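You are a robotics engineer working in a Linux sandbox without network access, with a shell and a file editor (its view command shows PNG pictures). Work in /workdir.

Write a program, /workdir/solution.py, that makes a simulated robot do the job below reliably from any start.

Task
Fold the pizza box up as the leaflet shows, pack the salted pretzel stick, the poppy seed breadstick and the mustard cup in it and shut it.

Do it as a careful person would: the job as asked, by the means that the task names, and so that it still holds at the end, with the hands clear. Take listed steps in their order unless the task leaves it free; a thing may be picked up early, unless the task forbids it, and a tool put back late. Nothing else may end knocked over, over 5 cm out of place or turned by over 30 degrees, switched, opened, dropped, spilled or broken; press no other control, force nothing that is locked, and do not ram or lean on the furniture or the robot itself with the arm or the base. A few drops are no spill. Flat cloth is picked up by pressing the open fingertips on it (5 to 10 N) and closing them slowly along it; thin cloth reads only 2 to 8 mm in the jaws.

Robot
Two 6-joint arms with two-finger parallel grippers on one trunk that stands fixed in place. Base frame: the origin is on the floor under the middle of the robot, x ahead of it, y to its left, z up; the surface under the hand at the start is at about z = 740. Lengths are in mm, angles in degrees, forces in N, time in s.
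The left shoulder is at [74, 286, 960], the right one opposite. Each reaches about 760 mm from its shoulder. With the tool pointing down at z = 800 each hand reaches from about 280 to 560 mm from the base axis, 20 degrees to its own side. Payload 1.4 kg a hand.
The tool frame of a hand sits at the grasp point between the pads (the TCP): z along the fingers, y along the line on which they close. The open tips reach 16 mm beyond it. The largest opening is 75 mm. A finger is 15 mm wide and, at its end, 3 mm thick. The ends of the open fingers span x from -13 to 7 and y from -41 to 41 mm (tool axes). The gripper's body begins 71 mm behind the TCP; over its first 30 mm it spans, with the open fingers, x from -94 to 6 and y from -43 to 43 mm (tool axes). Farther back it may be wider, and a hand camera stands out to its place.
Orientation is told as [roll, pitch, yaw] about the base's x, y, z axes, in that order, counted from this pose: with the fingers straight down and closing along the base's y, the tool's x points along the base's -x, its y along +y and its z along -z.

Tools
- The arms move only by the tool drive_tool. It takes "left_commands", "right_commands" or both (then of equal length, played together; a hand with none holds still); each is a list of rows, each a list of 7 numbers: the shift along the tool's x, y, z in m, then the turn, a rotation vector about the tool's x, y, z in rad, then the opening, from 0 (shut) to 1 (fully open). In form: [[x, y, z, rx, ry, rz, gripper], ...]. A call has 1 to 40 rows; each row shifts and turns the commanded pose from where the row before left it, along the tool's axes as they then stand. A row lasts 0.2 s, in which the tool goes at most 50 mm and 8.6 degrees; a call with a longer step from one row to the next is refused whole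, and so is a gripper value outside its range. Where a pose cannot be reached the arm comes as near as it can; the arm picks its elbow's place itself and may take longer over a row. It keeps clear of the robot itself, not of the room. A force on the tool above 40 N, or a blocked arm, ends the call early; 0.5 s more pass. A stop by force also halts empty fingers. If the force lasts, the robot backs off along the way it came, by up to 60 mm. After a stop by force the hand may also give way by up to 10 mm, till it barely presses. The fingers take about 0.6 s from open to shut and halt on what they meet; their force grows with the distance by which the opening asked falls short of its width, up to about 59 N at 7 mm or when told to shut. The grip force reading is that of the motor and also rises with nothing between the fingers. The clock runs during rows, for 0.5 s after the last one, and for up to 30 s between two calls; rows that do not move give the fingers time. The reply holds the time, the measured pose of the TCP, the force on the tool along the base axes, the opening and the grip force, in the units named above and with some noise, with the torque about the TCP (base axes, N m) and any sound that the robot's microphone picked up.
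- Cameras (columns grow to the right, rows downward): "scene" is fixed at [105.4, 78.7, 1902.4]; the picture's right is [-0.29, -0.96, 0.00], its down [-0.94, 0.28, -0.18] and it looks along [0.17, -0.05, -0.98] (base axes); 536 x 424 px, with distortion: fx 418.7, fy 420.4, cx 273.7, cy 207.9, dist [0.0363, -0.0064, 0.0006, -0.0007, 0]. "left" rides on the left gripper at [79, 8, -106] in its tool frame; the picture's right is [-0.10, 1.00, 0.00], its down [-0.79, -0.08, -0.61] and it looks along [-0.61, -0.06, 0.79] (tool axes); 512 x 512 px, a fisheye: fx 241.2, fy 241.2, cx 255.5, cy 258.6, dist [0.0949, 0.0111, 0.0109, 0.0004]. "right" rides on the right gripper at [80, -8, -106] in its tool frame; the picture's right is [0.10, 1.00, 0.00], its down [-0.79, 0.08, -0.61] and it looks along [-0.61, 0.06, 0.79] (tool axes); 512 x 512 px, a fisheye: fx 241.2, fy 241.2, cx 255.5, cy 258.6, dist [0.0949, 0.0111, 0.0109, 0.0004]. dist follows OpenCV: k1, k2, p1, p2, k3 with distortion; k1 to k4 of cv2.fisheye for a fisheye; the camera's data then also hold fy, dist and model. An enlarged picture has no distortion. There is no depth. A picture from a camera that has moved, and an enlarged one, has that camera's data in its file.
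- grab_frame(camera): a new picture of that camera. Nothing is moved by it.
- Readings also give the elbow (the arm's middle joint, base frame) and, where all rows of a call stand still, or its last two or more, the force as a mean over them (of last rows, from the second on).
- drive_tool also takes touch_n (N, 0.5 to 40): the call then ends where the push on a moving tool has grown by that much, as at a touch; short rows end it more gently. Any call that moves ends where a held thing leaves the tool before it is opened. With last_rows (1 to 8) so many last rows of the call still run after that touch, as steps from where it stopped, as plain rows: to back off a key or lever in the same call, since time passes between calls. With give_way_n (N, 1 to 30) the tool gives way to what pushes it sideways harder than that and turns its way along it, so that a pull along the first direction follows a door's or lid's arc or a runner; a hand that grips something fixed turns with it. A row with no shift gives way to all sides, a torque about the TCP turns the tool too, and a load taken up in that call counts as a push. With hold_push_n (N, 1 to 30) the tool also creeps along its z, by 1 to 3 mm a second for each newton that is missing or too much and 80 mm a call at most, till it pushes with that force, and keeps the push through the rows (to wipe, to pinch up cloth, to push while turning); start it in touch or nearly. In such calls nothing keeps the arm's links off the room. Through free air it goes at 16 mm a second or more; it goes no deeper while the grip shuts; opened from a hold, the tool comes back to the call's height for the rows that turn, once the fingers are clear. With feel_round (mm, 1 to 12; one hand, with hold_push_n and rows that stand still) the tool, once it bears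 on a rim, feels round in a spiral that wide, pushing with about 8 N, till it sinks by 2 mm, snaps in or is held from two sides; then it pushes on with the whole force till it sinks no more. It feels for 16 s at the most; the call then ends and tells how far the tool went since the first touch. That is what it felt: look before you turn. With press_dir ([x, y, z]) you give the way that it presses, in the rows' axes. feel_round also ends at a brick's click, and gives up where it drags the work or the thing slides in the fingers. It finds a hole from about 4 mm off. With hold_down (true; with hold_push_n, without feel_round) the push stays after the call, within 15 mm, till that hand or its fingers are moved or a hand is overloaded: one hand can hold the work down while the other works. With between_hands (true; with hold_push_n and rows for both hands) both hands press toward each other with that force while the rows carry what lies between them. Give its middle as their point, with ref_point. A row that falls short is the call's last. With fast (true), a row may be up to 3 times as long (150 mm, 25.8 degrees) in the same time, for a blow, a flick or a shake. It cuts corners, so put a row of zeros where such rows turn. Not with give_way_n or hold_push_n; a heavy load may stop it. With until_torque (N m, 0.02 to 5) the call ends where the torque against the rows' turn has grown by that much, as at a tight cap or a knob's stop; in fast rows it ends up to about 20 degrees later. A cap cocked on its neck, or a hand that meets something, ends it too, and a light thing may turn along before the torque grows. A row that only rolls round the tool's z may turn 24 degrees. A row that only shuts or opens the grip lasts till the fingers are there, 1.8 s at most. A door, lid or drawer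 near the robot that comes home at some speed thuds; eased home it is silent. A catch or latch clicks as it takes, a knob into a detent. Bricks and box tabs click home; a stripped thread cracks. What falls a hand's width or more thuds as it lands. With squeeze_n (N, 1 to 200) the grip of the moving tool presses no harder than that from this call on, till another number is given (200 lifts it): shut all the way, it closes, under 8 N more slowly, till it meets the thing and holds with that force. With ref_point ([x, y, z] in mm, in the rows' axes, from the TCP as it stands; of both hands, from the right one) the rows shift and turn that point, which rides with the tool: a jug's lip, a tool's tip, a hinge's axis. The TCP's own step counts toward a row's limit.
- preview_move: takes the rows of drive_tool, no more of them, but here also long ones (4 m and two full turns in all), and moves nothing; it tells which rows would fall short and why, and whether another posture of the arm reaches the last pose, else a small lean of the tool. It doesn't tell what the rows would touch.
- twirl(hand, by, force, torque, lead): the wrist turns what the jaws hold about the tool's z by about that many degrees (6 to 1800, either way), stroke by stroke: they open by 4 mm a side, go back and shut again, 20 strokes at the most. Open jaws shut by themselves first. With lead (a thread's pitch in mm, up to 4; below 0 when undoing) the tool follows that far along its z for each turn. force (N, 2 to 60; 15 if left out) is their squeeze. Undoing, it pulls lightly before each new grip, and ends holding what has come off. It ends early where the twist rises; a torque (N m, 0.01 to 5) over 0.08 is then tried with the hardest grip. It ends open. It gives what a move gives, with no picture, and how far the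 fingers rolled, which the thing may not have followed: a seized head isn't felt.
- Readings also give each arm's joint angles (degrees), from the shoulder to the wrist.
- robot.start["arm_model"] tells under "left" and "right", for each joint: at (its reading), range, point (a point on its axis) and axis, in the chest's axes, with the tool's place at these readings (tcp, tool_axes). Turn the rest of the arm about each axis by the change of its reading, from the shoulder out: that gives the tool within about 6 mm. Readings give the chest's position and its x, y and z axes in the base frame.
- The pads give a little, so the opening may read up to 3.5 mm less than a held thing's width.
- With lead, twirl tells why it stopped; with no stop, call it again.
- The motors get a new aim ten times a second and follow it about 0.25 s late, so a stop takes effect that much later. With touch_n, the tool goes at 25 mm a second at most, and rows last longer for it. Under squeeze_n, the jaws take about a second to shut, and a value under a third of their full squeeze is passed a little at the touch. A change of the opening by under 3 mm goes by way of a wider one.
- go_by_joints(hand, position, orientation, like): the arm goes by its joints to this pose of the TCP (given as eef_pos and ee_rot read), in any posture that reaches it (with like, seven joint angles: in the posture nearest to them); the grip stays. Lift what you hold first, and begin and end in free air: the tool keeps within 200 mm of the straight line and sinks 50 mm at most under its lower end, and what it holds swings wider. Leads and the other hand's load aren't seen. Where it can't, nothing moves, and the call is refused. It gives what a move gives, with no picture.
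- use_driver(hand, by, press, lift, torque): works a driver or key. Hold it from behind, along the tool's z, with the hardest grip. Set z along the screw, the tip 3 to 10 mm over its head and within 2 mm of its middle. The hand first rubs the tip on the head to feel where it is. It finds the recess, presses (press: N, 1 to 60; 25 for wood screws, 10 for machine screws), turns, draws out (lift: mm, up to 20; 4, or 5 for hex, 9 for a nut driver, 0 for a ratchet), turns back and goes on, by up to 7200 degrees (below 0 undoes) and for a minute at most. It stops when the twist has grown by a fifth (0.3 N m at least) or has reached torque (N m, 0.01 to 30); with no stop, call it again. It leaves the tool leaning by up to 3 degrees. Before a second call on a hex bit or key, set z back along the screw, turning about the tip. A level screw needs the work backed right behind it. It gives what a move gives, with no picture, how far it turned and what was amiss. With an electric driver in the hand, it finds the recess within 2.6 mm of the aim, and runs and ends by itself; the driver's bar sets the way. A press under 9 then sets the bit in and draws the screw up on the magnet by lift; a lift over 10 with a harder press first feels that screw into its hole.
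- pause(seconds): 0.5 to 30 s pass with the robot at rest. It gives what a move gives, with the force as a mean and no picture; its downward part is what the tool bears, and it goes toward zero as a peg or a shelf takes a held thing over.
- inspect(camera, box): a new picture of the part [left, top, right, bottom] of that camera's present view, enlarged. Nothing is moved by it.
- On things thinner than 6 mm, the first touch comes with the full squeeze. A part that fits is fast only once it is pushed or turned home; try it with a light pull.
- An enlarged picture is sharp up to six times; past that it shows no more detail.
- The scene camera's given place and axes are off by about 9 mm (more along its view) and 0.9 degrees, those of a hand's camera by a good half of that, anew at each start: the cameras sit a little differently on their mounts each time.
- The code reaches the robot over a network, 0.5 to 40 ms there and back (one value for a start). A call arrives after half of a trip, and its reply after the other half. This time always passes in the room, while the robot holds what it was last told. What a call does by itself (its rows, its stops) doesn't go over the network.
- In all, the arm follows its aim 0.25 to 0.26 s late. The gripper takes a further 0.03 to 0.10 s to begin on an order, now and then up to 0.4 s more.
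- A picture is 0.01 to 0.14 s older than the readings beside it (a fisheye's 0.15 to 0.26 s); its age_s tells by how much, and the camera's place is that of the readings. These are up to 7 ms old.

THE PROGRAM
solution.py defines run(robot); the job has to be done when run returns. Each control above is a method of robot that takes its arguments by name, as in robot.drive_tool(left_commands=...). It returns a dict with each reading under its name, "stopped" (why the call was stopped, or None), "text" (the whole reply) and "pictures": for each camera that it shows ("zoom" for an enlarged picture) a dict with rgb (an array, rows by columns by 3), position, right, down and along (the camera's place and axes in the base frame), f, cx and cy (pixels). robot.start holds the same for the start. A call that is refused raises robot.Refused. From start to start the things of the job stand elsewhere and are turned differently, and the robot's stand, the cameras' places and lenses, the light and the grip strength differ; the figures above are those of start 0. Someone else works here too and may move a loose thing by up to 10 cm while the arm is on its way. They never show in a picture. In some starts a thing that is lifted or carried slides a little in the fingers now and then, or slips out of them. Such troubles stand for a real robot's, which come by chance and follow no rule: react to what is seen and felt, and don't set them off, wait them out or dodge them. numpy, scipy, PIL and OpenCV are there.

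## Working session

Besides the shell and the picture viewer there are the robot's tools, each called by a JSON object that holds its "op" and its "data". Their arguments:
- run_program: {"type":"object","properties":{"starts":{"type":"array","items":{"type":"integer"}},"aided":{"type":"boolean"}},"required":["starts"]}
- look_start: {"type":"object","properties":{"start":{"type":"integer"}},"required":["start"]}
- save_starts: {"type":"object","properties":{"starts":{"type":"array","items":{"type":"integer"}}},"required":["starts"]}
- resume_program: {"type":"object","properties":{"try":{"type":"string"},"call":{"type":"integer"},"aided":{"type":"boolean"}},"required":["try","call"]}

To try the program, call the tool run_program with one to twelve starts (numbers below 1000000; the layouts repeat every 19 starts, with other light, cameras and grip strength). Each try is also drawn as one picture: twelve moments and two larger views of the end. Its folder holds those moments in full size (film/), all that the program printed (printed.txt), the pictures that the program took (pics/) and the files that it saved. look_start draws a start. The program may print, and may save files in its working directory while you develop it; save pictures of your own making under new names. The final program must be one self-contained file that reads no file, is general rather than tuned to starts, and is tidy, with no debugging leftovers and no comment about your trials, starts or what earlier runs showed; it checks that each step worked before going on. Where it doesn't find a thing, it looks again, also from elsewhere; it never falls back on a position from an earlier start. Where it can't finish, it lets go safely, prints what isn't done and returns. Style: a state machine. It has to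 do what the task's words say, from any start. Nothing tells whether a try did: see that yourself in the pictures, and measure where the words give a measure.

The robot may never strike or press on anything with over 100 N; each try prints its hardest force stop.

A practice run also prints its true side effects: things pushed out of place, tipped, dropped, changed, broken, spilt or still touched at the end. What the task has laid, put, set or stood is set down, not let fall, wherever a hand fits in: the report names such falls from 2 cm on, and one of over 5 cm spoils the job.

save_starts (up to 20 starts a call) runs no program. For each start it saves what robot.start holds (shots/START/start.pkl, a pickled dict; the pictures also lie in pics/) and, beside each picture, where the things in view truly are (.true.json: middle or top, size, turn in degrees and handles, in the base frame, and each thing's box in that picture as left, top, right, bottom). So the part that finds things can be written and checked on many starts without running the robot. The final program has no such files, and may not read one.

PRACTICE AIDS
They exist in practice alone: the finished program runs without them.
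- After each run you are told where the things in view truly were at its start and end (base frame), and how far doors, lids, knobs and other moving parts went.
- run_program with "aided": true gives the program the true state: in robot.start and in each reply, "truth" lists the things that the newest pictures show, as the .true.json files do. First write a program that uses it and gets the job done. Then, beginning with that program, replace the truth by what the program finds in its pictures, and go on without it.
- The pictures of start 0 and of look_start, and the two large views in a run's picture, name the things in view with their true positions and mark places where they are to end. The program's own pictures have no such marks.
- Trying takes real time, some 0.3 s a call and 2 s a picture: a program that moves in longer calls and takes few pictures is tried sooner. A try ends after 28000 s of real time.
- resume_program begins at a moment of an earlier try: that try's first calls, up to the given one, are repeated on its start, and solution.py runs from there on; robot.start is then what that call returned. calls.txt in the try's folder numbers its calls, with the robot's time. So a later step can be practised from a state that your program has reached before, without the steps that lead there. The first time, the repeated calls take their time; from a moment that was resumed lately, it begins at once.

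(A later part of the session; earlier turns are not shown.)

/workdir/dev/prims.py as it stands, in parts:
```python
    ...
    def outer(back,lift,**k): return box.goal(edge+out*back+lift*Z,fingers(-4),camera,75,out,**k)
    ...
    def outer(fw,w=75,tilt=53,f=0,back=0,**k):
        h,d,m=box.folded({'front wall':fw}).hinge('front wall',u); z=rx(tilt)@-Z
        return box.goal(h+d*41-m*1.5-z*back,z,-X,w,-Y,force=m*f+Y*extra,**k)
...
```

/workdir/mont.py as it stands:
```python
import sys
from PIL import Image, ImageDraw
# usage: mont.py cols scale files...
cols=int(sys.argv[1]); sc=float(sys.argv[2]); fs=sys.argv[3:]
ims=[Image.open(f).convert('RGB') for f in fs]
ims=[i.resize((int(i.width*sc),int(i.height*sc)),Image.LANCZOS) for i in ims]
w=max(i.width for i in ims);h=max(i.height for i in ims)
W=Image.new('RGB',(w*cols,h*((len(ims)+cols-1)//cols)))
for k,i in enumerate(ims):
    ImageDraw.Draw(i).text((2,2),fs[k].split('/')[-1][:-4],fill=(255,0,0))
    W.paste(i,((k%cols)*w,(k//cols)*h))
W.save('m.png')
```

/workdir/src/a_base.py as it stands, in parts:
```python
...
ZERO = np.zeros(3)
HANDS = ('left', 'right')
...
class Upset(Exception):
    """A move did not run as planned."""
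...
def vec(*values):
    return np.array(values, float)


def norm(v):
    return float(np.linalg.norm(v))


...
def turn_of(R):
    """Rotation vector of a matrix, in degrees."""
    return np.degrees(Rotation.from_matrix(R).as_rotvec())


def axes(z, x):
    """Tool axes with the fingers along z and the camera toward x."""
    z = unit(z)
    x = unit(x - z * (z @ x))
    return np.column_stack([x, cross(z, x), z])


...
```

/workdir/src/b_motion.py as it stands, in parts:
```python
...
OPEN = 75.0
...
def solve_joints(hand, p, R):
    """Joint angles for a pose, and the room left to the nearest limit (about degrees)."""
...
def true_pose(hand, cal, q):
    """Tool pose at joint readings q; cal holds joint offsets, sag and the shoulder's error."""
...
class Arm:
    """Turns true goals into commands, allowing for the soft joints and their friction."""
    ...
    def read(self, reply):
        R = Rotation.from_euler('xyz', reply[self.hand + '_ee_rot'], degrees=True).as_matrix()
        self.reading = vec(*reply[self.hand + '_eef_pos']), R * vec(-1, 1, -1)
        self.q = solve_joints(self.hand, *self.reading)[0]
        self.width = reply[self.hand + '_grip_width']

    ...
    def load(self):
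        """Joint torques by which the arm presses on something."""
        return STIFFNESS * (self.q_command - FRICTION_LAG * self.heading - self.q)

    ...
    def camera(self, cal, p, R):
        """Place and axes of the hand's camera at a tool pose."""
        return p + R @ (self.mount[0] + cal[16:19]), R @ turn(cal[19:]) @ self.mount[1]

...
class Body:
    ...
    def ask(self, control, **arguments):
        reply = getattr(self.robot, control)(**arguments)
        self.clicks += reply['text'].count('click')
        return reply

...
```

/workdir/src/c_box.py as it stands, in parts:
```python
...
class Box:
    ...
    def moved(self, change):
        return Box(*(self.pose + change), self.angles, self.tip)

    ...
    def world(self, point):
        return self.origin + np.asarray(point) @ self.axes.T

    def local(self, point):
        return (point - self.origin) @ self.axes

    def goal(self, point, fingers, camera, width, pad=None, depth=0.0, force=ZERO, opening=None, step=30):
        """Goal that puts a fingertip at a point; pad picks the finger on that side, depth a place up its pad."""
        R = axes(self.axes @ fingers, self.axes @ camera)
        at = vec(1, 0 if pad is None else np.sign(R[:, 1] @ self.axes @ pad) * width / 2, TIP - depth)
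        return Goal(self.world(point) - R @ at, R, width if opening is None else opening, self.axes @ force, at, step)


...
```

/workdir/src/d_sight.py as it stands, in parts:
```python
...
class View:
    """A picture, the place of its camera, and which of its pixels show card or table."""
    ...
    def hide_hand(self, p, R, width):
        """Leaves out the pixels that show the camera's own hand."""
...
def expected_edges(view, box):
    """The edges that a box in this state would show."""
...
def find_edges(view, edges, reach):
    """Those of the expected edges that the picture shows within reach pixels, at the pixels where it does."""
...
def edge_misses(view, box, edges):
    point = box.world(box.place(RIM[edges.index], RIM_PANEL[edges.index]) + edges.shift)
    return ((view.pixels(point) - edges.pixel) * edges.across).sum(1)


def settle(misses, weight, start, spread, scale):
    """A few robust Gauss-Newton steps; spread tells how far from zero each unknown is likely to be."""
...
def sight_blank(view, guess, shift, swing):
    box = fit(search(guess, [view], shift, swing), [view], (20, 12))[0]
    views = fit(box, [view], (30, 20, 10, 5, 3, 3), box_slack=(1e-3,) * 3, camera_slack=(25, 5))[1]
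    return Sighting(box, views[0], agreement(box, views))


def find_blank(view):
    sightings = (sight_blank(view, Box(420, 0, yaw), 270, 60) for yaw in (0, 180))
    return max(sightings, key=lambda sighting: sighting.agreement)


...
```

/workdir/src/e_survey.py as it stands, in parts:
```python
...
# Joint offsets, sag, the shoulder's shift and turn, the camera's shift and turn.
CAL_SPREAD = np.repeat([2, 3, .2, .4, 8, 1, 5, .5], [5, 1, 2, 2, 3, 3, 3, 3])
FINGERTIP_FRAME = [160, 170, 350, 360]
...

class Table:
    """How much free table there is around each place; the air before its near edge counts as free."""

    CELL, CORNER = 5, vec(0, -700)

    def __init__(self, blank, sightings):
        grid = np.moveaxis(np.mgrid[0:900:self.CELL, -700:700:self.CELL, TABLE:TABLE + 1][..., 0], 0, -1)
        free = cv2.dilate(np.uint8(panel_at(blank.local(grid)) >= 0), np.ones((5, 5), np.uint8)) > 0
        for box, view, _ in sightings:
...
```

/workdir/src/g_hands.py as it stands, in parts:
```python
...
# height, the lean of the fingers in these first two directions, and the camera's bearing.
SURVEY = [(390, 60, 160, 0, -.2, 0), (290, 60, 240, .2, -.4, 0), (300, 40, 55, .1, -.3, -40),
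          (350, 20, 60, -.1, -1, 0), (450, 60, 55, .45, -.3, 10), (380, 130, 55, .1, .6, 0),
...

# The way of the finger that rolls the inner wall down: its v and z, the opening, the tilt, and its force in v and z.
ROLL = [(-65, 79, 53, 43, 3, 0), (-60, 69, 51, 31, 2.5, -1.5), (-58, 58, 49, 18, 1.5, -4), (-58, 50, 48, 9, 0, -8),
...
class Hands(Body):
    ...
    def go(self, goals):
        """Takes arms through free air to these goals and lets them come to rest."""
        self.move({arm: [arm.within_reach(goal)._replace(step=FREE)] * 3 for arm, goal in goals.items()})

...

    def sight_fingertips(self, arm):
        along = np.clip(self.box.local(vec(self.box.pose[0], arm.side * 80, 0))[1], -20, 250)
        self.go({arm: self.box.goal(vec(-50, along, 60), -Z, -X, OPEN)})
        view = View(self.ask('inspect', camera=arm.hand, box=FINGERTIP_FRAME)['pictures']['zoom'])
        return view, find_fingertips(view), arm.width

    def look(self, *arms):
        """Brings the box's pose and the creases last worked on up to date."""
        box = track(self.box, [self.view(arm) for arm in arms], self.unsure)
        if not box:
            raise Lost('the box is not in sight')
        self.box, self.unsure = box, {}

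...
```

```bash
cd /workdir; cut -c1-330 runs/080_start12/log.txt | head -190
```

```text
== survey 0 t=0
misses [1.1 0.6 1.8 0.6 5.7 0.7 0.8 1.  2.9 1.1 1.  1.  1.2 0.7 2.  2.2 0.9 0.8 0.9 2.2 1.7] [array([9.6, 9.6, 9.7, 9.1, 9. , 9.2, 8.9, 9. , 9. , 9.5, 9.7]), array([9.6, 9.5, 9.6, 9.2, 9. , 8.8, 9.2, 9.3, 8.4, 9.6])] [2, 1]
[414.9 -54.4   6.3] [[0.54, 0.44, 0.11, 1.99, 0.08, -1.72, 0.04, 0.0, 0.87, 0.76, 2.44, 2.25, -0.97, 0.25, -1.01, 0.13, 1.46, 0.2, -2.32, -0.25, 0.28, -0.77], [0.16, -0.12, 0.75, -0.97, 1.67, -4.08, 0.07, -0.04, 0.78, 0.88, -1.12, -2.65, -1.38, -0.06, -1.28, 0.04, 5.43, 0.02, 3.16, -0.48, 0.31, 0.11]] 145
== fold_sides 78 t=85
 look 83 [415.4 -53.6   6.4] ERR [-1.6  7.4  0.6] | box=(417, -61, 6, 0)
   85 hold  l(45 52 5) F(-2 1 -15) w0.0 
 look 87 [415.7 -53.8   6.3] ERR [-1.3  7.4  0.5] | 
   89 pinch_up  r(-73 -54 5) F(5 0 -17) w74.5 
   91 pinch_up  r(-76 -55 4) F(6 0 -17) w71.6 
   93 pinch_up  r(-76 -54 5) F(3 -0 -18) w68.0 ns=31
   96 pinch_up  r(-74 -54 62) F(-0 -0 0) w75.0 ns=12
   98 release  l(47 51 81) F(-0 -0 -0) w0.0 
== fold_sides 98 t=112
 look 103 [415.6 -53.9   6.5] ns=13 ERR [-2.1  7.4  0.5] | 
   105 hold  l(47 52 5) F(-2 1 -15) w0.0 
 look 107 [416.4 -54.6   6.3] ERR [-1.4  6.8  0.4] | 
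   109 sweep_over  r(-146 -46 2) F(4 0 -2) w50.5 
   111 sweep_over  r(-126 -52 31) F(7 1 1) w50.7 ns=50 box=(422, -63, 8, 0)
   113 sweep_over  r(-63 -48 32) F(5 1 -6) w50.5 nfe=-2 ns=136 nbe=-2
   116 sweep_over  r(-113 -40 73) F(0 -0 -1) w50.0 ns=80
   118 release  l(51 52 80) F(-0 -0 -0) w0.0 
== fold_sides 118 t=142
 look 123 [418.5 -54.9   8.6] ns=79 ERR [-2.2  7.5  0.5] | 
   127 carry  r(-100 -47 86) F(-0 0 0) w45.0 
   129 grip  r(-99 -46 22) F(-1 0 2) w2.1 ns=85
   131 carry  r(-99 -48 25) F(-0 0 0) w2.1 box=(358, -41, -4, 1)
   133 carry  r(-98 -46 87) F(0 0 -1) w44.6 ns=80
== fold_sides 133 t=161
 look 138 [355.  -35.4  -3.3] ERR [-3.   6.   0.6] | 
   140 hold  l(-37 54 6) F(3 -0 -24) w0.0 
 look 142 [356.2 -35.4  -3.5] ERR [-1.8  6.   0.5] | 
   144 pinch_up  r(72 -53 6) F(-5 -1 -19) w74.9 
   146 pinch_up  r(77 -53 5) F(-6 -1 -18) w68.0 
   148 pinch_up  r(78 -53 6) F(-3 -0 -18) w64.8 fs=30
   151 pinch_up  r(78 -56 63) F(-0 0 0) w74.7 fs=12
   153 release  l(-37 52 82) F(0 0 -0) w0.0 
== fold_sides 153 t=186
 look 158 [355.3 -35.   -3.3] fs=13 ERR [-2.8  6.4  0.6] | 
   160 hold  l(-37 54 5) F(3 -0 -24) w0.0 
 look 162 [355.1 -35.3  -3.5] ERR [-3.1  6.1  0.5] | 
   164 sweep_over  r(143 -41 4) F(-4 0 -2) w50.4 
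   166 sweep_over  r(116 -42 41) F(-5 1 -1) w50.5 fs=66
   168 sweep_over  r(68 -42 31) F(-5 -0 -6) w50.4 ffe=-5 fbe=-5 fs=137
   171 sweep_over  r(114 -39 73) F(0 0 -0) w50.0 ffe=-1 fbe=-1 fs=82
   173 release  l(-36 53 81) F(0 0 -0) w0.0 
== fold_sides 173 t=217
 look 178 [355.6 -35.3  -3.4] fs=82 ERR [-2.6  6.3  0.5] | 
== fold_ears 178 t=221
 look 183 [355.7 -35.3  -3.4] ERR [-2.5  6.3  0.5] | 
   187 carry  r(99 -45 83) F(-0 0 0) w45.0 
   189 grip  r(97 -47 21) F(-0 0 1) w2.1 fs=84 box=(360, -41, -4, 0)
   191 carry  r(96 -47 22) F(0 0 1) w2.1 box=(386, -47, -1, 0)
   193 carry  r(97 -47 81) F(-0 0 3) w45.4 fs=82
== fold_ears 193 t=236
 look 198 [383.2 -40.8  -0.4] ERR [-3.2  5.8  0.5] | 
   200 hold  r(-2 -50 5) F(0 0 -13) w0.0 
   202 crease_ear  l(108 140 30) F(-0 -0 0) w0.0 fbe=3
   204 crease_ear  l(74 128 34) F(-1 -0 1) w0.0 fbe=52 fs=90
   206 crease_ear  l(65 101 38) F(-0 -2 -0) w0.0 fbe=111 fs=86
   208 crease_ear  l(86 68 38) F(-0 -1 -0) w0.0 fbe=169 fs=71
   211 crease_ear  l(65 119 82) F(-0 0 0) w0.0 fbe=100
   213 crease_ear  l(-115 139 31) F(1 0 1) w0.0 ns=82 nbe=11
   215 crease_ear  l(-77 128 37) F(1 -0 0) w0.0 ns=87 nbe=54
   217 crease_ear  l(-65 95 40) F(0 -1 -0) w0.0 ns=82 nbe=108
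   219 crease_ear  l(-86 66 34) F(-0 0 1) w0.0 ns=72 nbe=156
   222 crease_ear  l(-69 122 83) F(0 -0 0) w0.0 nbe=92
   224 release  r(-1 -48 80) F(-0 -0 -0) w0.0 
== fold_ears 224 t=278
 look 229 [379.2 -39.6  -1.1] fbe=94 nbe=94 ERR [-7.2  7.  -0.2] ns+8 fbe-6 fs+12 | 
   231 hold  l(-2 49 5) F(0 0 -12) w0.0 
   233 crease_ear  r(116 -142 27) F(-0 0 0) w0.0 ffe=4
   235 crease_ear  r(77 -127 38) F(-0 1 1) w0.0 ffe=44 fs=81
   237 crease_ear  r(66 -101 44) F(0 1 0) w0.0 ffe=82 fs=77
   239 crease_ear  r(78 -75 42) F(0 1 -0) w0.0 ffe=133 fs=72
   242 crease_ear  r(75 -119 91) F(0 0 -2) w0.0 ffe=75
   244 crease_ear  r(-116 -141 26) F(0 0 -0) w0.0 nfe=8 ns=74
   246 crease_ear  r(-75 -127 40) F(0 1 0) w0.0 nfe=49 ns=78
   248 crease_ear  r(-66 -100 44) F(-0 1 0) w0.0 nfe=85 ns=74
   250 crease_ear  r(-77 -75 40) F(-1 1 0) w0.0 nfe=128 ns=72
   253 crease_ear  r(-70 -121 88) F(-0 1 -1) w0.0 nfe=72
   255 release  l(-2 48 82) F(0 -0 -1) w0.0 
== fold_ears 255 t=311
 look 260 [384.2 -40.4  -0.3] ffe=76 nfe=72 ERR [-2.4  6.2  0.6] | 
== fold_front_wall 260 t=313
 look 265 [384.  -40.2  -0.3] ERR [-2.6  6.4  0.6] | 
   267 hold  r(-7 -124 6) F(0 1 -20) w0.0 
   269 crease_fro  l(-97 56 96) F(-0 -0 -1) w44.8 
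   271 grip  l(-101 58 22) F(-0 1 2) w2.1 ns=88
   273 crease_fro  l(-101 10 114) F(0 -2 3) w2.1 nfe=83 top=2 fw=39 bw=-3 box=(386, -69, -1, 39)
   276 crease_fro  l(-100 41 76) F(0 -0 0) w2.1 nfe=78 fw=21 box=(386, -53, -1, 21)
   278 release  r(-10 -196 104) F(0 1 -2) w0.0 
   280 crease_fro  l(-97 56 97) F(-0 -1 -1) w44.6 nfe=72 fw=18 ns=80 bw=0 box=(389, -51, -1, 0)
== fold_front_wall 280 t=342
 look 285 [386.9 -43.3  -0.4] fw=19 ERR [-1.9  7.5  0.8] ns-8 | 
   287 hold  l(-16 74 5) F(0 1 -18) w0.0 
 look 289 [385.  -43.   -0.4] ERR [-3.8  7.8  0.7] | 
   291 curl_front  r(-0 -152 70) F(0 1 1) w35.7 nfe=75 in=4 top=5 fw=48 ns=77
   293 curl_front  r(-0 -132 43) F(0 2 1) w2.3 ns=74
   295 curl_front  r(-0 -100 57) F(0 1 -2) w2.3 nfe=88 top=9 fw=86 ffe=88
   298 curl_front  r(0 -132 44) F(-0 -3 -0) w2.3 nfe=72 in=10 top=54 fw=47 ffe=75
   300 curl_front  r(1 -143 27) F(-0 -2 -2) w2.3 top=86 fw=24
   302 curl_front  r(1 -146 16) F(-0 -1 -2) w2.3 top=106 fw=10
   305 curl_front  r(-0 -118 106) F(-0 -0 0) w40.3 in=2 top=62 fw=27
   307 release  l(-15 74 81) F(-0 -0 -0) w0.0 
== fold_front_wall 307 t=380
 look 312 [384.8 -44.5  -0.7] fw=24 top=66 ERR [-4.   7.1  0.3] top+4 fw-3 ns+7 | 
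   314 hold  l(-15 74 5) F(0 0 -19) w0.0 
 look 316 [385.9 -46.7  -0.7] ERR [-2.9  4.9  0.3] | 
   318 roll_inner  r(-2 -109 43) F(0 3 -0) w75.0 nfe=84 fw=73 ns=72 ffe=84
   320 roll_inner  r(-3 -106 42) F(0 4 -0) w75.0 nfe=88 top=58 fw=78 ffe=88
   322 roll_inner  r(-2 -63 82) F(1 3 -1) w53.0 nfe=98 fw=84 ffe=99
   324 roll_inner  r(-2 -63 82) F(0 3 -1) w53.0 
   326 roll_inner  r(-2 -63 82) F(1 3 -1) w53.0 
   328 roll_inner  r(-2 -56 73) F(0 1 -2) w50.7 nfe=107 top=67 fw=87 ns=77 ffe=107 fs=77
   330 roll_inner  r(-2 -57 73) F(0 1 -2) w50.7 nfe=105 ffe=105
   332 roll_inner  r(-1 -58 73) F(0 1 -3) w50.7 
   334 roll_inner  r(-1 -54 64) F(0 -0 -6) w49.2 nfe=110 in=6 top=76 ns=82 ffe=111 fs=82
   336 roll_inner  r(-1 -54 64) F(0 -1 -6) w49.2 
   338 roll_inner  r(-1 -54 64) F(0 -1 -6) w49.2 
   340 roll_inner  r(-0 -56 50) F(-0 -2 -9) w47.9 nfe=101 in=10 top=93 fw=84 ns=91 ffe=107 fs=92
   342 roll_inner  r(-0 -56 50) F(-0 -2 -9) w47.9 
   344 roll_inner  r(-0 -56 50) F(-0 -2 -9) w47.9 
   346 roll_inner  r(-1 -56 51) F(0 -4 -14) w46.7 
   348 roll_inner  r(-1 -56 51) F(0 -4 -14) w46.7 in=12
   350 roll_inner  r(-1 -56 51) F(0 -4 -14) w46.7 ffe=105
   352 roll_inner  r(-1 -58 50) F(0 -4 -17) w43.1 nfe=98 in=19 top=88
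   354 roll_inner  r(-1 -58 50) F(0 -4 -17) w42.9 
   356 roll_inner  r(-1 -58 50) F(0 -4 -17) w42.8 
   358 roll_inner  r(-1 -64 48) F(0 -3 -17) w35.5 nfe=89 in=41 top=73 ns=87 ffe=103
   360 roll_inner  r(-0 -66 48) F(0 -3 -17) w35.0 in=43
   362 roll_inner  r(-0 -66 48) F(0 -3 -17) w34.6 
   364 roll_inner  r(-1 -77 21) F(0 -3 -6) w23.4 in=65 top=95 fw=89 ns=90 ffe=90 fs=90
   366 roll_inner  r(-1 -77 22) F(0 -3 -6) w23.4 
   368 roll_inner  r(-1 -77 21) F(0 -3 -6) w23.4 
   370 roll_inner  r(-0 -72 8) F(0 -3 -8) w25.8 
   372 roll_inner  r(-0 -72 8) F(0 -3 -8) w25.6 
   374 roll_inner  r(-0 -72 8) F(0 -3 -8) w25.6 
   376 seat_tabs  r(-0 -98 8) F(0 -1 2) w8.6 in=109 top=71 ns=88 fs=88
  !! 379 ['heard: click, click']
   379 seat_tabs  r(-3 -94 4) F(0 -1 1) w8.6 in=100 top=80
   381 seat_tabs  r(-4 -94 4) F(1 -7 0) w8.6 
   383 seat_tabs  r(-4 -91 4) F(1 -7 1) w31.2 box=(389, -54, -1, 0)
   385 seat_tabs  r(-0 -99 75) F(-0 0 -0) w30.2 in=98
   387 hold  r(-1 -96 56) F(-0 0 -21) w0.0 
   390 release  r(-1 -97 105) F(-0 0 0) w0.0 top=82
   392 release  l(-14 71 81) F(0 -0 -0) w0.0 
== fold_front_wall 392 t=444
 look 397 [397.9 -47.2   1.4] fw=83 top=81 in=110 ERR [9.1 7.  2.6] nfe-18 in+13 fw-6 ns-15 ffe-14 fs-16 | 
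== fold_back_wall 397 t=446
 look 402 [385.1 -49.4  -0.6] ERR [-3.7  4.8  0.5] | 
   406 take_box  r(1 -99 101) F(-0 0 1) w49.6 
   408 grip  r(-3 -100 16) F(0 0 3) w8.7 box=(389, -61, -1, 0)
   410 swing_box  r(53 -101 14) F(-1 1 -2) w8.6 bw=-3 box=(394, -94, 35, 41)
   412 crease_bac  l(-29 415 -0) F(-1 -3 1) w74.7 lid=-2
   414 grip  l(-30 317 -0) F(1 6 -1) w2.3 lid=0
   416 together  r(-2 -89 11) F(-0 -1 -2) w8.6 l(-31 254 -43) F(0 -0 2) w2.1 lid=12 box=(380, -76, 34, 1)
   418 crease_bac  l(-31 194 36) F(0 -0 2) w2.1 lid=9
   421 together  r(-2 -94 14) F(0 -1 -3) w8.6 l(-30 288 39) F(0 2 1) w2.1 lid=0 box=(386, -83, 35, 25)
   423 crease_bac  l(-31 336 210) F(0 0 0) w74.9 
== fold_back_wall 423 t=483
 look 427 [378.5 -69.8  35.5] bw=41 ERR [-1.7  5.4  0.8] | 
== fold_wings 427 t=486
   429 swing_box  r(3 -93 14) F(-0 -0 -4) w8.6 
 look 433 [381.7 -70.6  35.1] bw=39 ERR [-0.1  5.2  1. ] | 
   437 crease_win  l(-125 342 191) F(0 0 0) w59.7 box=(386, -82, 34, 23)
   439 grip  l(-126 261 126) F(-0 1 1) w2.1 
   441 crease_win  l(-62 257 137) F(0 0 1) w2.3 flap=-19 nW=149 box=(386, -80, 34, 24)
   444 crease_win  l(-94 321 219) F(0 -1 -0) w25.1 flap=-1 nW=88
== fold_wings 444 t=523
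   446 swing_box  r(4 -90 12) F(-0 -0 -2) w8.6 
 look 450 [378.9 -67.   35.1] nW=88 bw=37 ERR [-2.2  6.   0.9] | 
   452 crease_win  l(125 346 184) F(0 1 0) w60.0 
   454 grip  l(125 267 121) F(0 1 1) w2.1 
   456 crease_win  l(63 260 134) F(-0 -0 0) w2.1 flap=-22 fW=150 box=(386, -78, 34, 24)
   459 crease_win  l(91 325 210) F(0 2 1) w25.1 flap=-10 fW=88
== fold_wings 459 t=553
   461 swing_box  r(4 -94 14) F(-0 -0 -2) w8.6 box=(388, -82, 35, 25)
 look 465 [380.  -67.4  35.7] fW=88 bw=36 ERR [-2.2  6.9  0.9] flap+9 | 
== fold_flap 467 t=563
   469 swing_box  r(-56 -60 -2) F(0 -0 -2) w8.6 bw=29 box=(383, -66, -5, 0)
 look 473 [378.7 -61.2  -4.8] bw=29 ERR [-4.1  4.4  0.3] | 
   475 crease_fla  l(-3 398 142) F(1 -1 0) w74.7 lid=-2
   477 grip  l(-3 330 123) F(0 -0 -0) w2.1 
   479 crease_fla  l(-2 309 132) F(1 -0 -3) w2.1 flap=119 lid=0
   482 crease_fla  l(-0 302 193) F(1 0 -1) w25.1 flap=70
== fold_flap 482 t=592
   484 swing_box  r(-3 -93 16) F(-0 1 -2) w8.6 flap=68 lid=-2
 look 488 [380.7 -58.3  -4.5] flap=46 bw=17 ERR [-1.9  7.3  0.7] flap-23 | bw=17
   490 leave_box  r(-3 -89 21) F(0 0 0) w39.5 
   492 release  r(-2 -88 96) F(-0 -0 0) w39.5 
```

```bash
cd /workdir && cut -c1-200 runs/080_start12/log.txt | sed -n '191,262p'; python3 mont.py 1 1 runs/080_start12/film.png; grep -h "misses" -A1 runs/080_start17/log.txt
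```

```text
== pack 492 t=600
 look 497 [379.8 -59.7  -4.3] ERR [-2.7  6.   0.8] | 
 thing 502 salted  None ([316.0, -386.0, 766.0], 55.0, 0)
 thing 505 salted  None ([316.0, -386.0, 766.0], 55.0, 0)
   507 pick_up  r(-39 -325 15) F(-0 0 1) w58.5 
   509 pick_up  r(-40 -325 13) F(-0 0 3) w30.8 
   511 pick_up  r(-36 -326 96) F(-0 -0 -0) w30.8 
   513 put_down  r(44 -1 83) F(-0 0 2) w30.8 
 thing 514 salted  None ([430.0, -71.0, 836.0], 84.0, 4)
   516 put_down  r(43 -0 5) F(0 -0 1) w30.8 
   518 put_down  r(46 1 86) F(-0 -0 1) w46.7 
 thing 519 salted  None ([429.0, -71.0, 757.0], 84.0, 0)
== pack 519 t=625
 look 524 [379.6 -59.7  -4.4] ERR [-2.9  6.   0.7] | 
 thing 529 poppy s None ([372.0, -429.0, 766.0], 50.0, 0)
 thing 532 poppy s None ([372.0, -429.0, 766.0], 50.0, 0)
   534 pick_up  r(21 -363 14) F(-0 0 1) w59.1 
   536 pick_up  r(20 -364 13) F(-0 1 2) w30.2 
   538 pick_up  r(24 -363 95) F(-0 0 1) w26.0 
   540 put_down  r(-3 -2 83) F(-0 0 3) w25.6 
 thing 541 poppy s None ([383.0, -64.0, 832.0], 84.0, 12)
   543 put_down  r(-4 -3 7) F(0 0 1) w25.5 
   545 put_down  r(-1 0 86) F(-0 -0 1) w46.5 
 thing 546 poppy s None ([384.0, -66.0, 757.0], 84.0, 0)
== pack 546 t=653
 look 551 [379.7 -59.9  -4.4] ERR [-2.8  5.9  0.7] | 
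 thing 556 mustard None ([230.0, 421.0, 755.0], 170.0, 0)
 thing 559 mustard None ([230.0, 421.0, 755.0], 170.0, 0)
   561 pick_up  l(-201 468 4) F(0 -0 2) w75.0 
   563 pick_up  l(-201 467 3) F(0 0 3) w50.5 
   565 pick_up  l(-199 470 85) F(0 -0 -0) w50.5 
   567 put_down  l(-56 1 86) F(0 -0 -0) w50.5 
 thing 568 mustard None ([334.0, -64.0, 839.0], 150.0, 1)
   570 put_down  l(-59 0 5) F(0 0 0) w50.5 
   572 put_down  l(-56 -2 87) F(0 0 -0) w62.5 
 thing 573 mustard None ([332.0, -64.0, 758.0], 150.0, 0)
   575 put_down  l(-0 200 142) F(0 -0 -0) w62.5 
== pack 575 t=686
== shut 575 t=686
 look 580 [379.7 -58.5  -4.3] ERR [-2.8  7.3  0.8] | 
   582 hold  r(-11 -120 11) F(0 0 0) w0.0 
   584 lower_lid  l(-1 311 55) F(-0 -0 0) w0.0 
   586 lower_lid  l(-3 240 166) F(-1 0 0) w0.0 lid=3
   588 lower_lid  l(-2 119 206) F(-1 2 1) w0.0 lid=9
   590 lower_lid  l(-1 34 169) F(-1 1 -0) w0.0 lid=33 bw=90
   592 lower_lid  l(-3 -1 98) F(-1 2 1) w0.0 lid=68
   594 release  r(-9 -160 57) F(0 2 -1) w0.0 
 look 596 [380.7 -59.5  -5. ] bw=78 lid=66 ERR [-1.6  5.5  0.3] lid-3 bw-13 | 
   598 tuck_flap  r(-3 -80 103) F(0 0 1) w46.0 lid=71
   600 release  l(-3 -3 123) F(-0 1 0) w0.0 
   602 hold  l(-1 96 57) F(0 -0 -9) w0.0 flap=66 lid=84 bw=88
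   604 tuck_flap  r(-0 -65 107) F(-0 0 0) w39.0 
   606 tuck_flap  r(-2 -61 100) F(-0 0 1) w33.8 
   608 tuck_flap  r(-2 -64 83) F(0 0 -1) w33.8 flap=47 lid=87 fbe=96
   610 tuck_flap  r(-2 -64 80) F(0 2 -4) w34.6 in=96 flap=32 lid=89 fbe=93
   612 tuck_flap  r(2 -96 58) F(-0 0 -11) w31.5 flap=8 lid=91
   615 release  r(2 -97 132) F(-0 0 1) w31.7 top=84 flap=21
   617 release  l(1 93 133) F(0 0 -1) w0.0 flap=26 lid=71 nbe=89 bw=85 fbe=89
== shut 617 t=735
 look 622 [380.6 -58.2  -4.3] bw=67 lid=76 flap=27 ERR [-1.4  7.   0.7] lid+16 bw-15 | flap=28 lid=61
   624 hold  r(-11 -120 11) F(0 0 1) w0.0 
   626 lower_lid  l(-4 6 120) F(-1 2 2) w0.0 lid=66
   628 lower_lid  l(-5 3 111) F(-1 2 2) w0.0 lid=69
   630 lower_lid  l(-4 1 102) F(-1 2 2) w0.0 lid=72
   632 lower_lid  l(-3 1 97) F(-1 1 0) w0.0 lid=74
   632 lower_lid  l(-3 1 97) F(-1 1 0) w0.0 
   634 release  r(-11 -159 57) F(-0 0 -0) w0.0 
 look 636 [375.6 -58.   -2.3] bw=38 lid=59 ERR [-6.4  7.2  2.8] lid-16 bw-48 | 
   638 tuck_flap  r(-2 -88 97) F(0 0 1) w52.1 lid=80
   640 release  l(-3 -2 123) F(-1 1 1) w0.0 
   642 hold  l(-1 94 56) F(-0 1 -8) w0.0 lid=90 bw=87
   644 tuck_flap  r(1 -51 112) F(-0 1 -1) w39.1 
misses [ 1.3  0.6  0.7  1.4  1.   1.1  0.8  1.6  0.4  0.5  1.3  1.   0.3  0.6  0.3 20.5  1.1  0.3  0.3] [array([9.4, 9.3, 9.1, 9.1, 9. , 8.8, 9.6, 9.3, 8.4, 9.4, 9.5]), array([9.2, 9.1, 9.4, 8.8, 6.8, 8.9, 8.8, 9.4])] [1, 0]
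[410.5  25.6 167.3] [[-0.01, 0.31, -0.27, 2.25, -2.05, 2.03, 0.03, 0.06, 0.6, 0.61, 2.59, 1.69, -1.73, 0.07, -0.62, -0.0, -1.77, -1.19, 2.31, -0.2, -0.27, -0.03], [-0.47, 1.22, -0.43, 2.54, 0.87, 6.69, 0.02, 0.08, 0.5, 0.45, -2.03, -2.26, -0.57, -0.17, -1.26, -0.12, -7.11, 8.71, 12.72, -0.35, -0.39, -0.37]] 145
```

```bash
cd /workdir && grep -E "look|==|UPS|!!" runs/080_start17/log.txt | cut -c1-150 | head -40; awk '/curl_front/{f=1} f{print; n++} n>52{exit}' runs/080_start17/log.txt | grep "=" | cut -c1-130
```

```text
== survey 0 t=0
== fold_sides 78 t=86
 look 83 [410.6  25.5 167.3] ERR [-10.   -7.5  -0.5] | box=(421, 33, 168, 0)
 look 87 [411.9  25.8 167.4] ERR [-8.7 -7.6 -0.4] | 
== fold_sides 98 t=112
 look 103 [410.8  25.7 167.3] ns=11 ERR [-9.9 -7.6 -0.6] | 
 look 107 [412.1  26.2 167.5] ERR [-8.7 -7.2 -0.3] | 
== fold_sides 118 t=144
 look 123 [417.1  26.7 164.4] ns=80 ERR [-9.9 -8.2 -0.4] | 
== fold_sides 133 t=162
 look 138 [351.5  -5.3 183.1] ERR [-10.8  -7.   -0.4] | 
 look 142 [ 353.1   -4.2 -176.7] ERR [-9.3 -6.  -0.2] | 
== fold_sides 153 t=188
 look 158 [ 352.2   -5.6 -177. ] fs=11 ERR [-10.1  -7.3  -0.4] | 
 look 162 [ 352.4   -4.9 -176.8] ERR [-10.   -6.7  -0.3] | 
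== fold_sides 173 t=219
 look 178 [ 351.6   -5.3 -176.8] fs=81 ERR [-10.6  -7.2  -0.6] | 
== fold_ears 178 t=223
 look 183 [ 351.8   -5.1 -176.8] ERR [-10.4  -7.1  -0.5] | 
== fold_ears 193 t=238
 look 198 [380.4  14.7 180.4] ERR [-10.8  -7.1  -0.3] | 
== fold_ears 224 t=279
 look 229 [ 377.5   14.6 -179.4] fbe=106 nbe=89 ERR [-13.7  -7.2  -0.1] fbe+4 ns+4 fs+16 | 
== fold_ears 244 t=301
 look 249 [ 379.9   14.2 -179.7] nbe=92 ERR [-11.3  -7.4  -0.5] | 
== fold_ears 275 t=334
 look 280 [ 383.1   15.1 -179.8] ffe=75 nfe=67 ERR [-8.1 -6.7 -0.5] fs-3 | 
== fold_front_wall 280 t=335
 look 285 [ 380.8   14.5 -179.8] ERR [-10.3  -7.2  -0.5] | 
== fold_front_wall 300 t=364
 look 305 [ 393.    16.8 -179.4] fw=14 ERR [-8.  -7.4 -0.6] ns-4 | 
== fold_front_wall 315 t=381
 look 320 [384.   22.6 180.3] ERR [-10.4  -6.6  -0.5] | 
 look 324 [ 385.1   22.6 -179.6] ERR [-9.3 -6.6 -0.4] | 
== fold_front_wall 342 t=419
 look 347 [ 383.6   21.2 -179.8] fw=23 top=63 ERR [-11.   -8.5   0.1] top+3 fw-4 | 
== fold_front_wall 357 t=440
 look 362 [383.6  52.9 179.9] ERR [-10.2  -4.7  -0.3] | 
 look 366 [ 385.1   53.2 -180. ] ERR [-8.7 -4.6 -0. ] | 
== fold_front_wall 442 t=505
   326 curl_front  l(-2 -153 70) F(0 1 2) w36.1 nfe=73 in=5 top=6 fw=46 ns=75
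   328 curl_front  l(0 -132 43) F(-0 1 2) w2.2 fw=48 ns=73
   330 curl_front  l(1 -98 58) F(0 1 -2) w2.2 nfe=88 top=8 fw=86 ffe=88
   333 curl_front  l(1 -128 47) F(-0 -4 -2) w2.2 nfe=74 in=12 top=47 fw=51 ffe=75
   335 curl_front  l(1 -140 29) F(-0 -3 -3) w2.2 nfe=69 top=82 fw=26
   337 curl_front  l(1 -144 18) F(-0 -3 -4) w2.2 nfe=71 top=102 fw=13
   340 curl_front  l(-2 -116 106) F(0 -1 -1) w40.2 nfe=69 in=2 top=60 fw=27
== fold_front_wall 342 t=419
 look 347 [ 383.6   21.2 -179.8] fw=23 top=63 ERR [-11.   -8.5   0.1] top+3 fw-4 | 
   353 grip  l(-100 -48 21) F(-0 0 2) w2.2 nfe=71 fw=22 ns=84 box=(402, 30, -180, 0)
   355 carry  l(-98 -47 24) F(-0 0 1) w2.2 fw=25 box=(394, 57, -180, 1)
   357 carry  l(-97 -46 85) F(-0 0 0) w44.8 nfe=69 ns=81
== fold_front_wall 357 t=440
   368 roll_inner  l(-4 -107 45) F(0 3 0) w75.0 nfe=84 top=58 fw=75 ns=73 ffe=87
   370 roll_inner  l(-3 -104 43) F(0 3 -0) w75.0 nfe=88 top=55 fw=79 ffe=91
   372 roll_inner  l(-3 -62 81) F(0 2 -0) w52.6 nfe=97 top=58 fw=84 fs=70 ffe=101
   376 roll_inner  l(-3 -63 82) F(0 2 -0) w52.6 ns=75
   378 roll_inner  l(-3 -57 74) F(0 1 -2) w51.4 nfe=101 in=4 top=68 ns=78 fs=74 ffe=107
   384 roll_inner  l(-3 -53 65) F(0 -0 -6) w49.4 nfe=106 in=6 top=75 fw=86 ns=82 fs=79 ffe=114
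   390 roll_inner  l(-2 -56 51) F(0 -2 -8) w48.2 nfe=94 in=9 top=94 fw=82 ns=90 fs=92
   396 roll_inner  l(-2 -56 51) F(0 -4 -14) w47.0 nfe=92 ffe=112
   400 roll_inner  l(-2 -56 51) F(0 -4 -14) w47.0 in=11
   402 roll_inner  l(-2 -58 51) F(1 -4 -17) w44.2 nfe=89 in=15 top=90
   408 roll_inner  l(-3 -59 50) F(1 -3 -18) w40.0 in=25 top=83
   410 roll_inner  l(-4 -60 50) F(1 -3 -18) w38.9 in=30 top=79 ns=88 ffe=110
   412 roll_inner  l(-3 -61 50) F(1 -3 -18) w37.9 in=35 top=75
   414 roll_inner  l(-3 -68 48) F(1 -3 -17) w27.9 in=101 top=17 fw=89 ns=84 ffe=108
   420 roll_inner  l(-5 -69 46) F(2 -1 -25) w27.0 in=103
   422 roll_inner  l(-5 -70 46) F(2 -1 -25) w26.7 ffe=106
   426 seat_tabs  l(-2 -96 46) F(2 -1 -16) w20.4 in=126 top=0 ffe=101
   429 seat_tabs  l(1 -92 6) F(0 -1 -1) w8.5 in=119 top=61 ns=88 fs=88 ffe=90
   433 seat_tabs  l(-1 -91 5) F(0 -8 1) w30.9 box=(394, 60, -180, 0)
   435 seat_tabs  l(-1 -95 76) F(0 -1 -0) w30.2 nfe=80 in=72 top=31 fw=51 ns=81 fs=81 ffe=80
   437 hold  l(-2 -94 62) F(0 -0 -23) w0.0 in=77 top=34 fw=49
```

View /workdir/m.png

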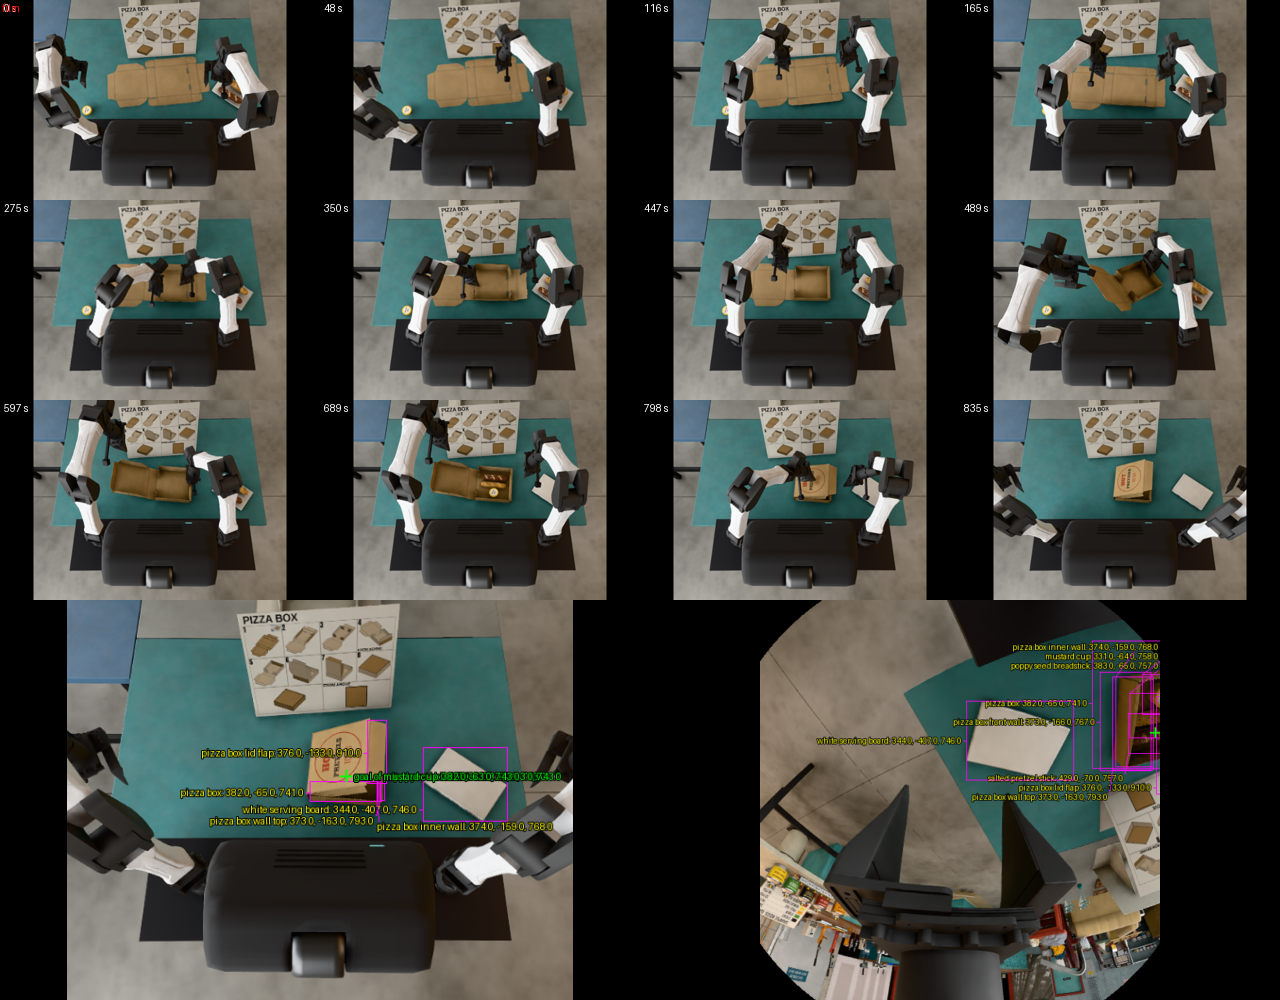

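```bash
cd /workdir && cut -c1-120 runs/080_start12/log.txt | sed -n '263,300p' | grep " r(" ; ls runs/080_start17/pics | grep png | head -30 | tr '\n' ' '; python3 mont.py 7 0.5 runs/080_start12/pics/*zoom.png runs/080_start17/pics/*zoom.png $(ls runs/080_start17/pics/0[4-7]*right.png | head -10)
```

```text
   646 tuck_flap  r(-4 -50 102) F(-0 0 1) w34.0 
   648 tuck_flap  r(-4 -56 85) F(-0 1 -1) w34.0 
   650 tuck_flap  r(-5 -57 78) F(0 1 -1) w35.0 flap=26
   652 tuck_flap  r(0 -93 58) F(-0 -0 -11) w31.7 flap=9
   655 release  r(-1 -95 133) F(-0 0 1) w31.7 flap=19
   664 hold  r(-11 -122 12) F(0 1 -1) w0.0 
   672 release  r(-9 -163 57) F(-0 2 -2) w0.0 
   676 tuck_flap  r(-2 -89 95) F(0 0 2) w51.9 lid=81
   682 tuck_flap  r(-0 -52 112) F(-0 1 -1) w38.8 
   684 tuck_flap  r(-3 -50 105) F(-0 1 0) w33.8 
   686 tuck_flap  r(-5 -57 84) F(0 2 -1) w33.8 
   688 tuck_flap  r(-6 -59 78) F(0 2 -2) w34.6 flap=24
   690 tuck_flap  r(0 -94 58) F(-0 -0 -10) w32.5 flap=10
   693 release  r(-2 -98 135) F(-0 0 0) w32.5 flap=19
000_left.png 000_right.png 000_scene.png 003_scene.png 004_left.png 005_right.png 009_left.png 012_left.png 015_left.png 019_left.png 022_left.png 026_left.png 029_left.png 033_left.png 036_left.png 039_left.png 043_zoom.png 049_right.png 053_right.png 056_right.png 059_right.png 063_right.png 066_right.png 070_right.png 074_right.png 077_right.png 080_right.png 085_zoom.png 091_left.png 094_left.png 
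```

View /workdir/m.png

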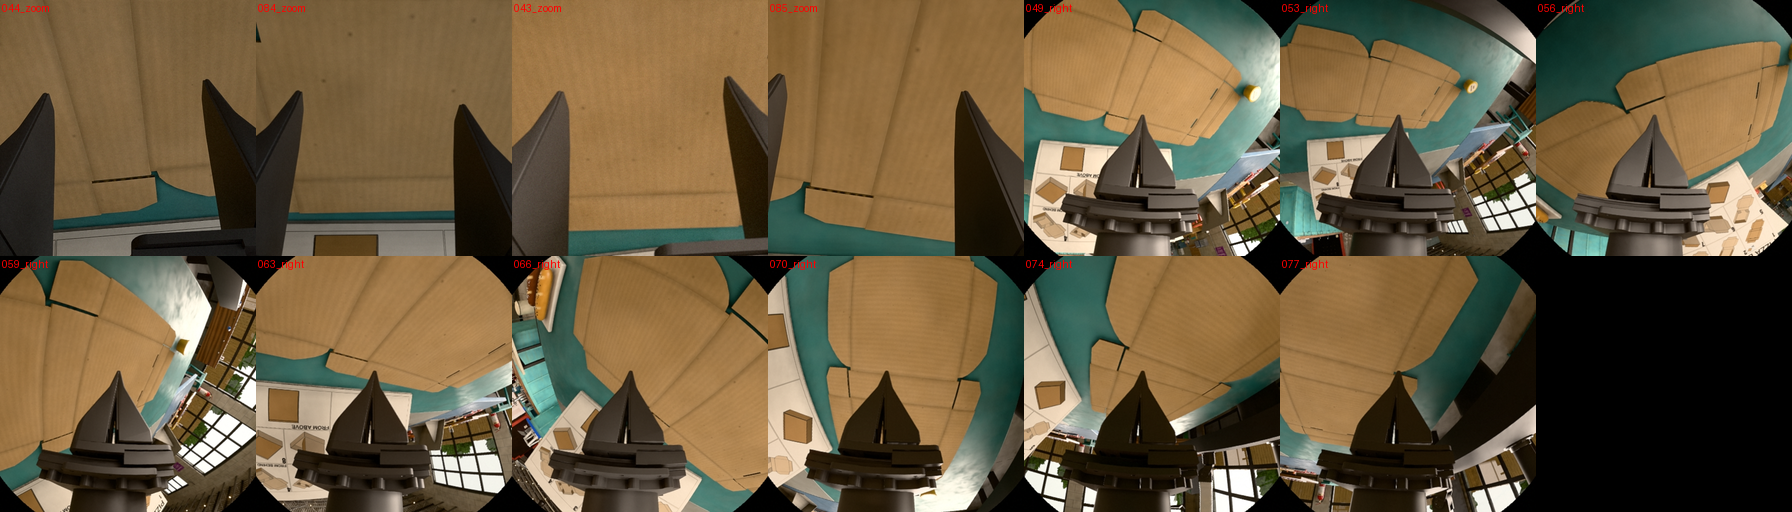

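```bash
cd /workdir && python3 - <<'E'
s=open('src/e_survey.py').read()
a=s.index("FINGERTIP_FRAME"); b=s.index("class Table")
s=s[:a]+'''FINGERTIP_FRAME = [135, 150, 375, 390]


def find_fingertips(view):
    """Pixels of the two open fingertips in an enlarged picture with card behind them."""
    colour = view.image[:290] @ vec(1, 0, -1)
    count, labels = cv2.connectedComponents(np.uint8(colour < .55 * np.median(colour)))
    tips = []
    for number in range(1, count):
        rows, columns = np.nonzero(labels == number)
        if len(rows) > 900 and rows[-1] == len(colour) - 1 and rows[0] > 60:
            tips.append((columns[rows <= rows[20]].mean(), rows[:20].mean()))
    return np.array(sorted(tips))


def sighting_weight(sighting):
    """Matrix that turns a miss in a sighted camera's place and turn into standard deviations."""
    box, view, _ = sighting
    edges = find_edges(view, expected_edges(view, box), 3)
    J = np.array([edge_misses(view.moved(step), box, edges) - edge_misses(view, box, edges) for step in np.eye(6)])
    covariance = np.linalg.inv(J @ J.T + 1e-4 * np.eye(6)) + np.diag(np.repeat([.5, .12], 3) ** 2)
    return np.linalg.inv(np.linalg.cholesky(covariance))


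def calibrate(box, shots, fingertips):
    """Fits both arms to the camera places that the blank gave; returns the blank, the fits and each shot's miss.

    shots holds each arm's (joint readings, sighting), fingertips its (enlarged view, pixels, opening).
    """
    weights = np.array([sighting_weight(sighting) for arm in shots for _, sighting in shots[arm]])

    def cals(x):
        return [(arm, arm.cal + change) for arm, change in zip(shots, x[3:].reshape(len(shots), -1))]

    def camera_misses(x):
        guess, rows = box.moved(x[:3]), []
        for arm, cal in cals(x):
            for q, (blank, view, _) in shots[arm]:
                p, R = arm.camera(cal, *true_pose(arm.hand, cal, q))
                rows.append(np.r_[guess.world(blank.local(view.p)) - p, turn_of(guess.axes @ blank.axes.T @ view.R @ R.T)])
        return np.einsum('nij,nj->ni', weights, rows)

    def misses(x):
        rows = [camera_misses(x)]
        for arm, cal in cals(x):
            view, pixels, width = fingertips[arm]
            view.p, view.R = arm.camera(cal, ZERO, np.eye(3))
            rows.append((view.pixels(vec(4.5, 0, 15) + np.outer((-1, 1), Y) * (width / 2 + 1.65)) - pixels) / .7)
        return np.concatenate(rows, axis=None)

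    spread = np.r_[30, 30, 8, np.tile(CAL_SPREAD, len(shots))]
    unknowns = np.zeros(len(spread))
    for scale in (30, 3):
        unknowns = settle(misses, (2 * scale) ** 2, unknowns, spread, scale)
    return box.moved(unknowns[:3]), cals(unknowns), np.linalg.norm(camera_misses(unknowns), axis=1)


'''+s[b:]
s=s.replace("[2, 3, .2, .4, 8, 1, 5, .5]","[2, 3, .05, .2, 8, 1, 6, .5]")
open('src/e_survey.py','w').write(s)
s=open('src/g_hands.py').read()
a=s.index("SURVEY = ["); b=s.index("# The way of the finger")
s=s[:a]+'''SURVEY = [(390, 60, 160, 0, -.2, 0), (290, 60, 260, .3, -.4, 0), (300, 40, 100, .1, -.3, -40),
          (340, 30, 110, -.15, -1, 0), (440, 60, 110, .35, -.3, 10), (380, 100, 110, .05, .55, 0),
          (390, 110, 130, .1, .25, 60), (450, 130, 100, 0, -.35, 90), (290, 110, 100, -.1, -.1, 90),
          (350, 170, 240, .2, -.4, 130)]
'''+s[b:]
a=s.index("    def sight_fingertips"); b=s.index("    def look(self")
s=s[:a]+'''    def sight_fingertips(self, arm):
        for v in sorted((0, 60, 240), key=lambda v: abs(self.box.world(v * Y)[1] - 100 * arm.side)):
            self.go({arm: self.box.goal(vec(-50, v, 55), -Z, -X, OPEN)})
            view = View(self.ask('inspect', camera=arm.hand, box=FINGERTIP_FRAME)['pictures']['zoom'])
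            pixels = find_fingertips(view)
            if len(pixels) == 2:
                return view, pixels, arm.width
        raise Upset(f'the {arm.hand} fingertips are not in sight')

'''+s[b:]
open('src/g_hands.py','w').write(s)
E
cat >> dev/off.py <<'E'
def pic(f):
    d=json.load(open(f[:-3]+'json')); d={k:np.array(v) if isinstance(v,list) else v for k,v in d.items()}; d['rgb']=cv2.imread(f)[...,::-1]; return d
def views_of(d):
    V=[]
    for p,cp,cR,tp,tR,w in d['raw']:
        v=View(p); v.p,v.R=cp,cR; v.hide_hand(tp,tR,w); V.append(v)
    return V
def looks(run,kind='look'):
    return [pickle.load(open(f,'rb')) for f in sorted(glob.glob(f'/workdir/runs/{run}/{kind}*.pkl'),key=lambda f:int(re.findall(r'\d+',f)[-1]))]
E
cat > t.py <<'E'
exec(open('dev/off.py').read())
np.set_printoptions(precision=2)
for n in (12,17):
    st=pickle.load(open(f'shots/{n}/start.pkl','rb')); arms=[Arm(h,st) for h in HANDS]; F=sorted(glob.glob(f'runs/080_start{n}/pics/*.png'))
    box=find_blank(View(pic(F[3]))).box; shots={}; tips={}; Z_=[f for f in F if 'zoom' in f]
    for a,z in zip(arms,Z_):
        shots[a]=[]
        for f in [f for f in F[6:] if a.hand in f][:10]:
            v=View(pic(f)); R=v.R@a.mount[1].T; q=solve_joints(a.hand,v.p-R@a.mount[0],R)[0]; pose=true_pose(a.hand,a.cal,q); v.p,v.R=a.camera(a.cal,*pose); v.hide_hand(*pose,0)
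            s=sight_blank(v,box,90,12)
            if s.agreement>.65: shots[a].append((q,s))
        v=View(pic(z)); tips[a]=(v,find_fingertips(v),75); print(tips[a][1].ravel())
    b,c,m=calibrate(box,shots,tips); print(b.pose,m); print(c[0][1],'\n',c[1][1])
E
python3 t.py; cat dev/cal12.py | cut -c1-230
```

```text
[ 91.16 187.15 413.43 159.95]
[ 84.   182.35 413.31 209.85]
[415.51 -51.17   6.73] [2.44 1.92 4.85 2.2  4.16 1.79 2.51 2.15 3.77 3.1  1.76 2.06 2.9  2.63 4.23 2.66 2.21 1.33 1.24 1.88]
[ 0.76 -0.37  0.45  1.87  0.06 -0.99  0.05  0.02  0.65  0.72  1.6   3.64 -1.63  0.57 -0.64  0.19  0.67  0.99 -3.21 -0.25  0.24 -0.2 ] 
 [ 0.57 -0.19  0.23 -0.94  1.76 -4.64  0.06  0.04  0.64  0.71 -0.32 -4.28 -1.19 -0.18 -1.07  0.14  4.37 -0.5   3.65 -0.43  0.2  -0.35]
[ 95.96 183.3  433.77 154.05]
[ 22.72 148.9  393.84 183.15]
[409.92  27.3  167.64] [2.58 1.46 3.13 1.75 2.37 2.39 2.37 1.83 1.82 2.26 2.46 2.18 3.81 3.15 2.64 3.44 2.46]
[ 0.18 -0.05  0.08  2.27 -2.02  1.97  0.05  0.04  0.56  0.7   0.74  2.22 -2.8   0.05 -0.64  0.05 -2.38 -2.22  2.44 -0.23 -0.22 -0.08] 
 [-0.24  0.71 -0.    2.42  1.01  6.4   0.04  0.06  0.46  0.56 -0.15 -2.91 -1.42 -0.39 -1.17 -0.06 -8.23  9.09 11.95 -0.25 -0.35 -0.64]
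CAL={
'left' :[np.array(a) for a in [[0.0143, -0.5447, 0.5409, 1.802, 0.1605, -1.1139, 0.0547, 0.0875, 0.3889, 0.7482, 11.5195, -1.3392, -2.4086, 0.2832, -0.5444, 0.0037, 1.5683, 0.7403, -4.4206, -0.3686, 0.1832, -0.1822], [79.7945, 7.7
'right' :[np.array(a) for a in [[-0.4018, -0.2467, 0.6278, -0.8124, 1.5058, -4.3042, 0.0517, -0.0294, 0.5166, 0.9099, -1.4267, -4.1146, -2.6748, -0.0423, -0.8867, -0.1004, 5.3118, 0.3385, 0.8839, -0.3298, 0.1625, -0.2663], [79.248
}
```

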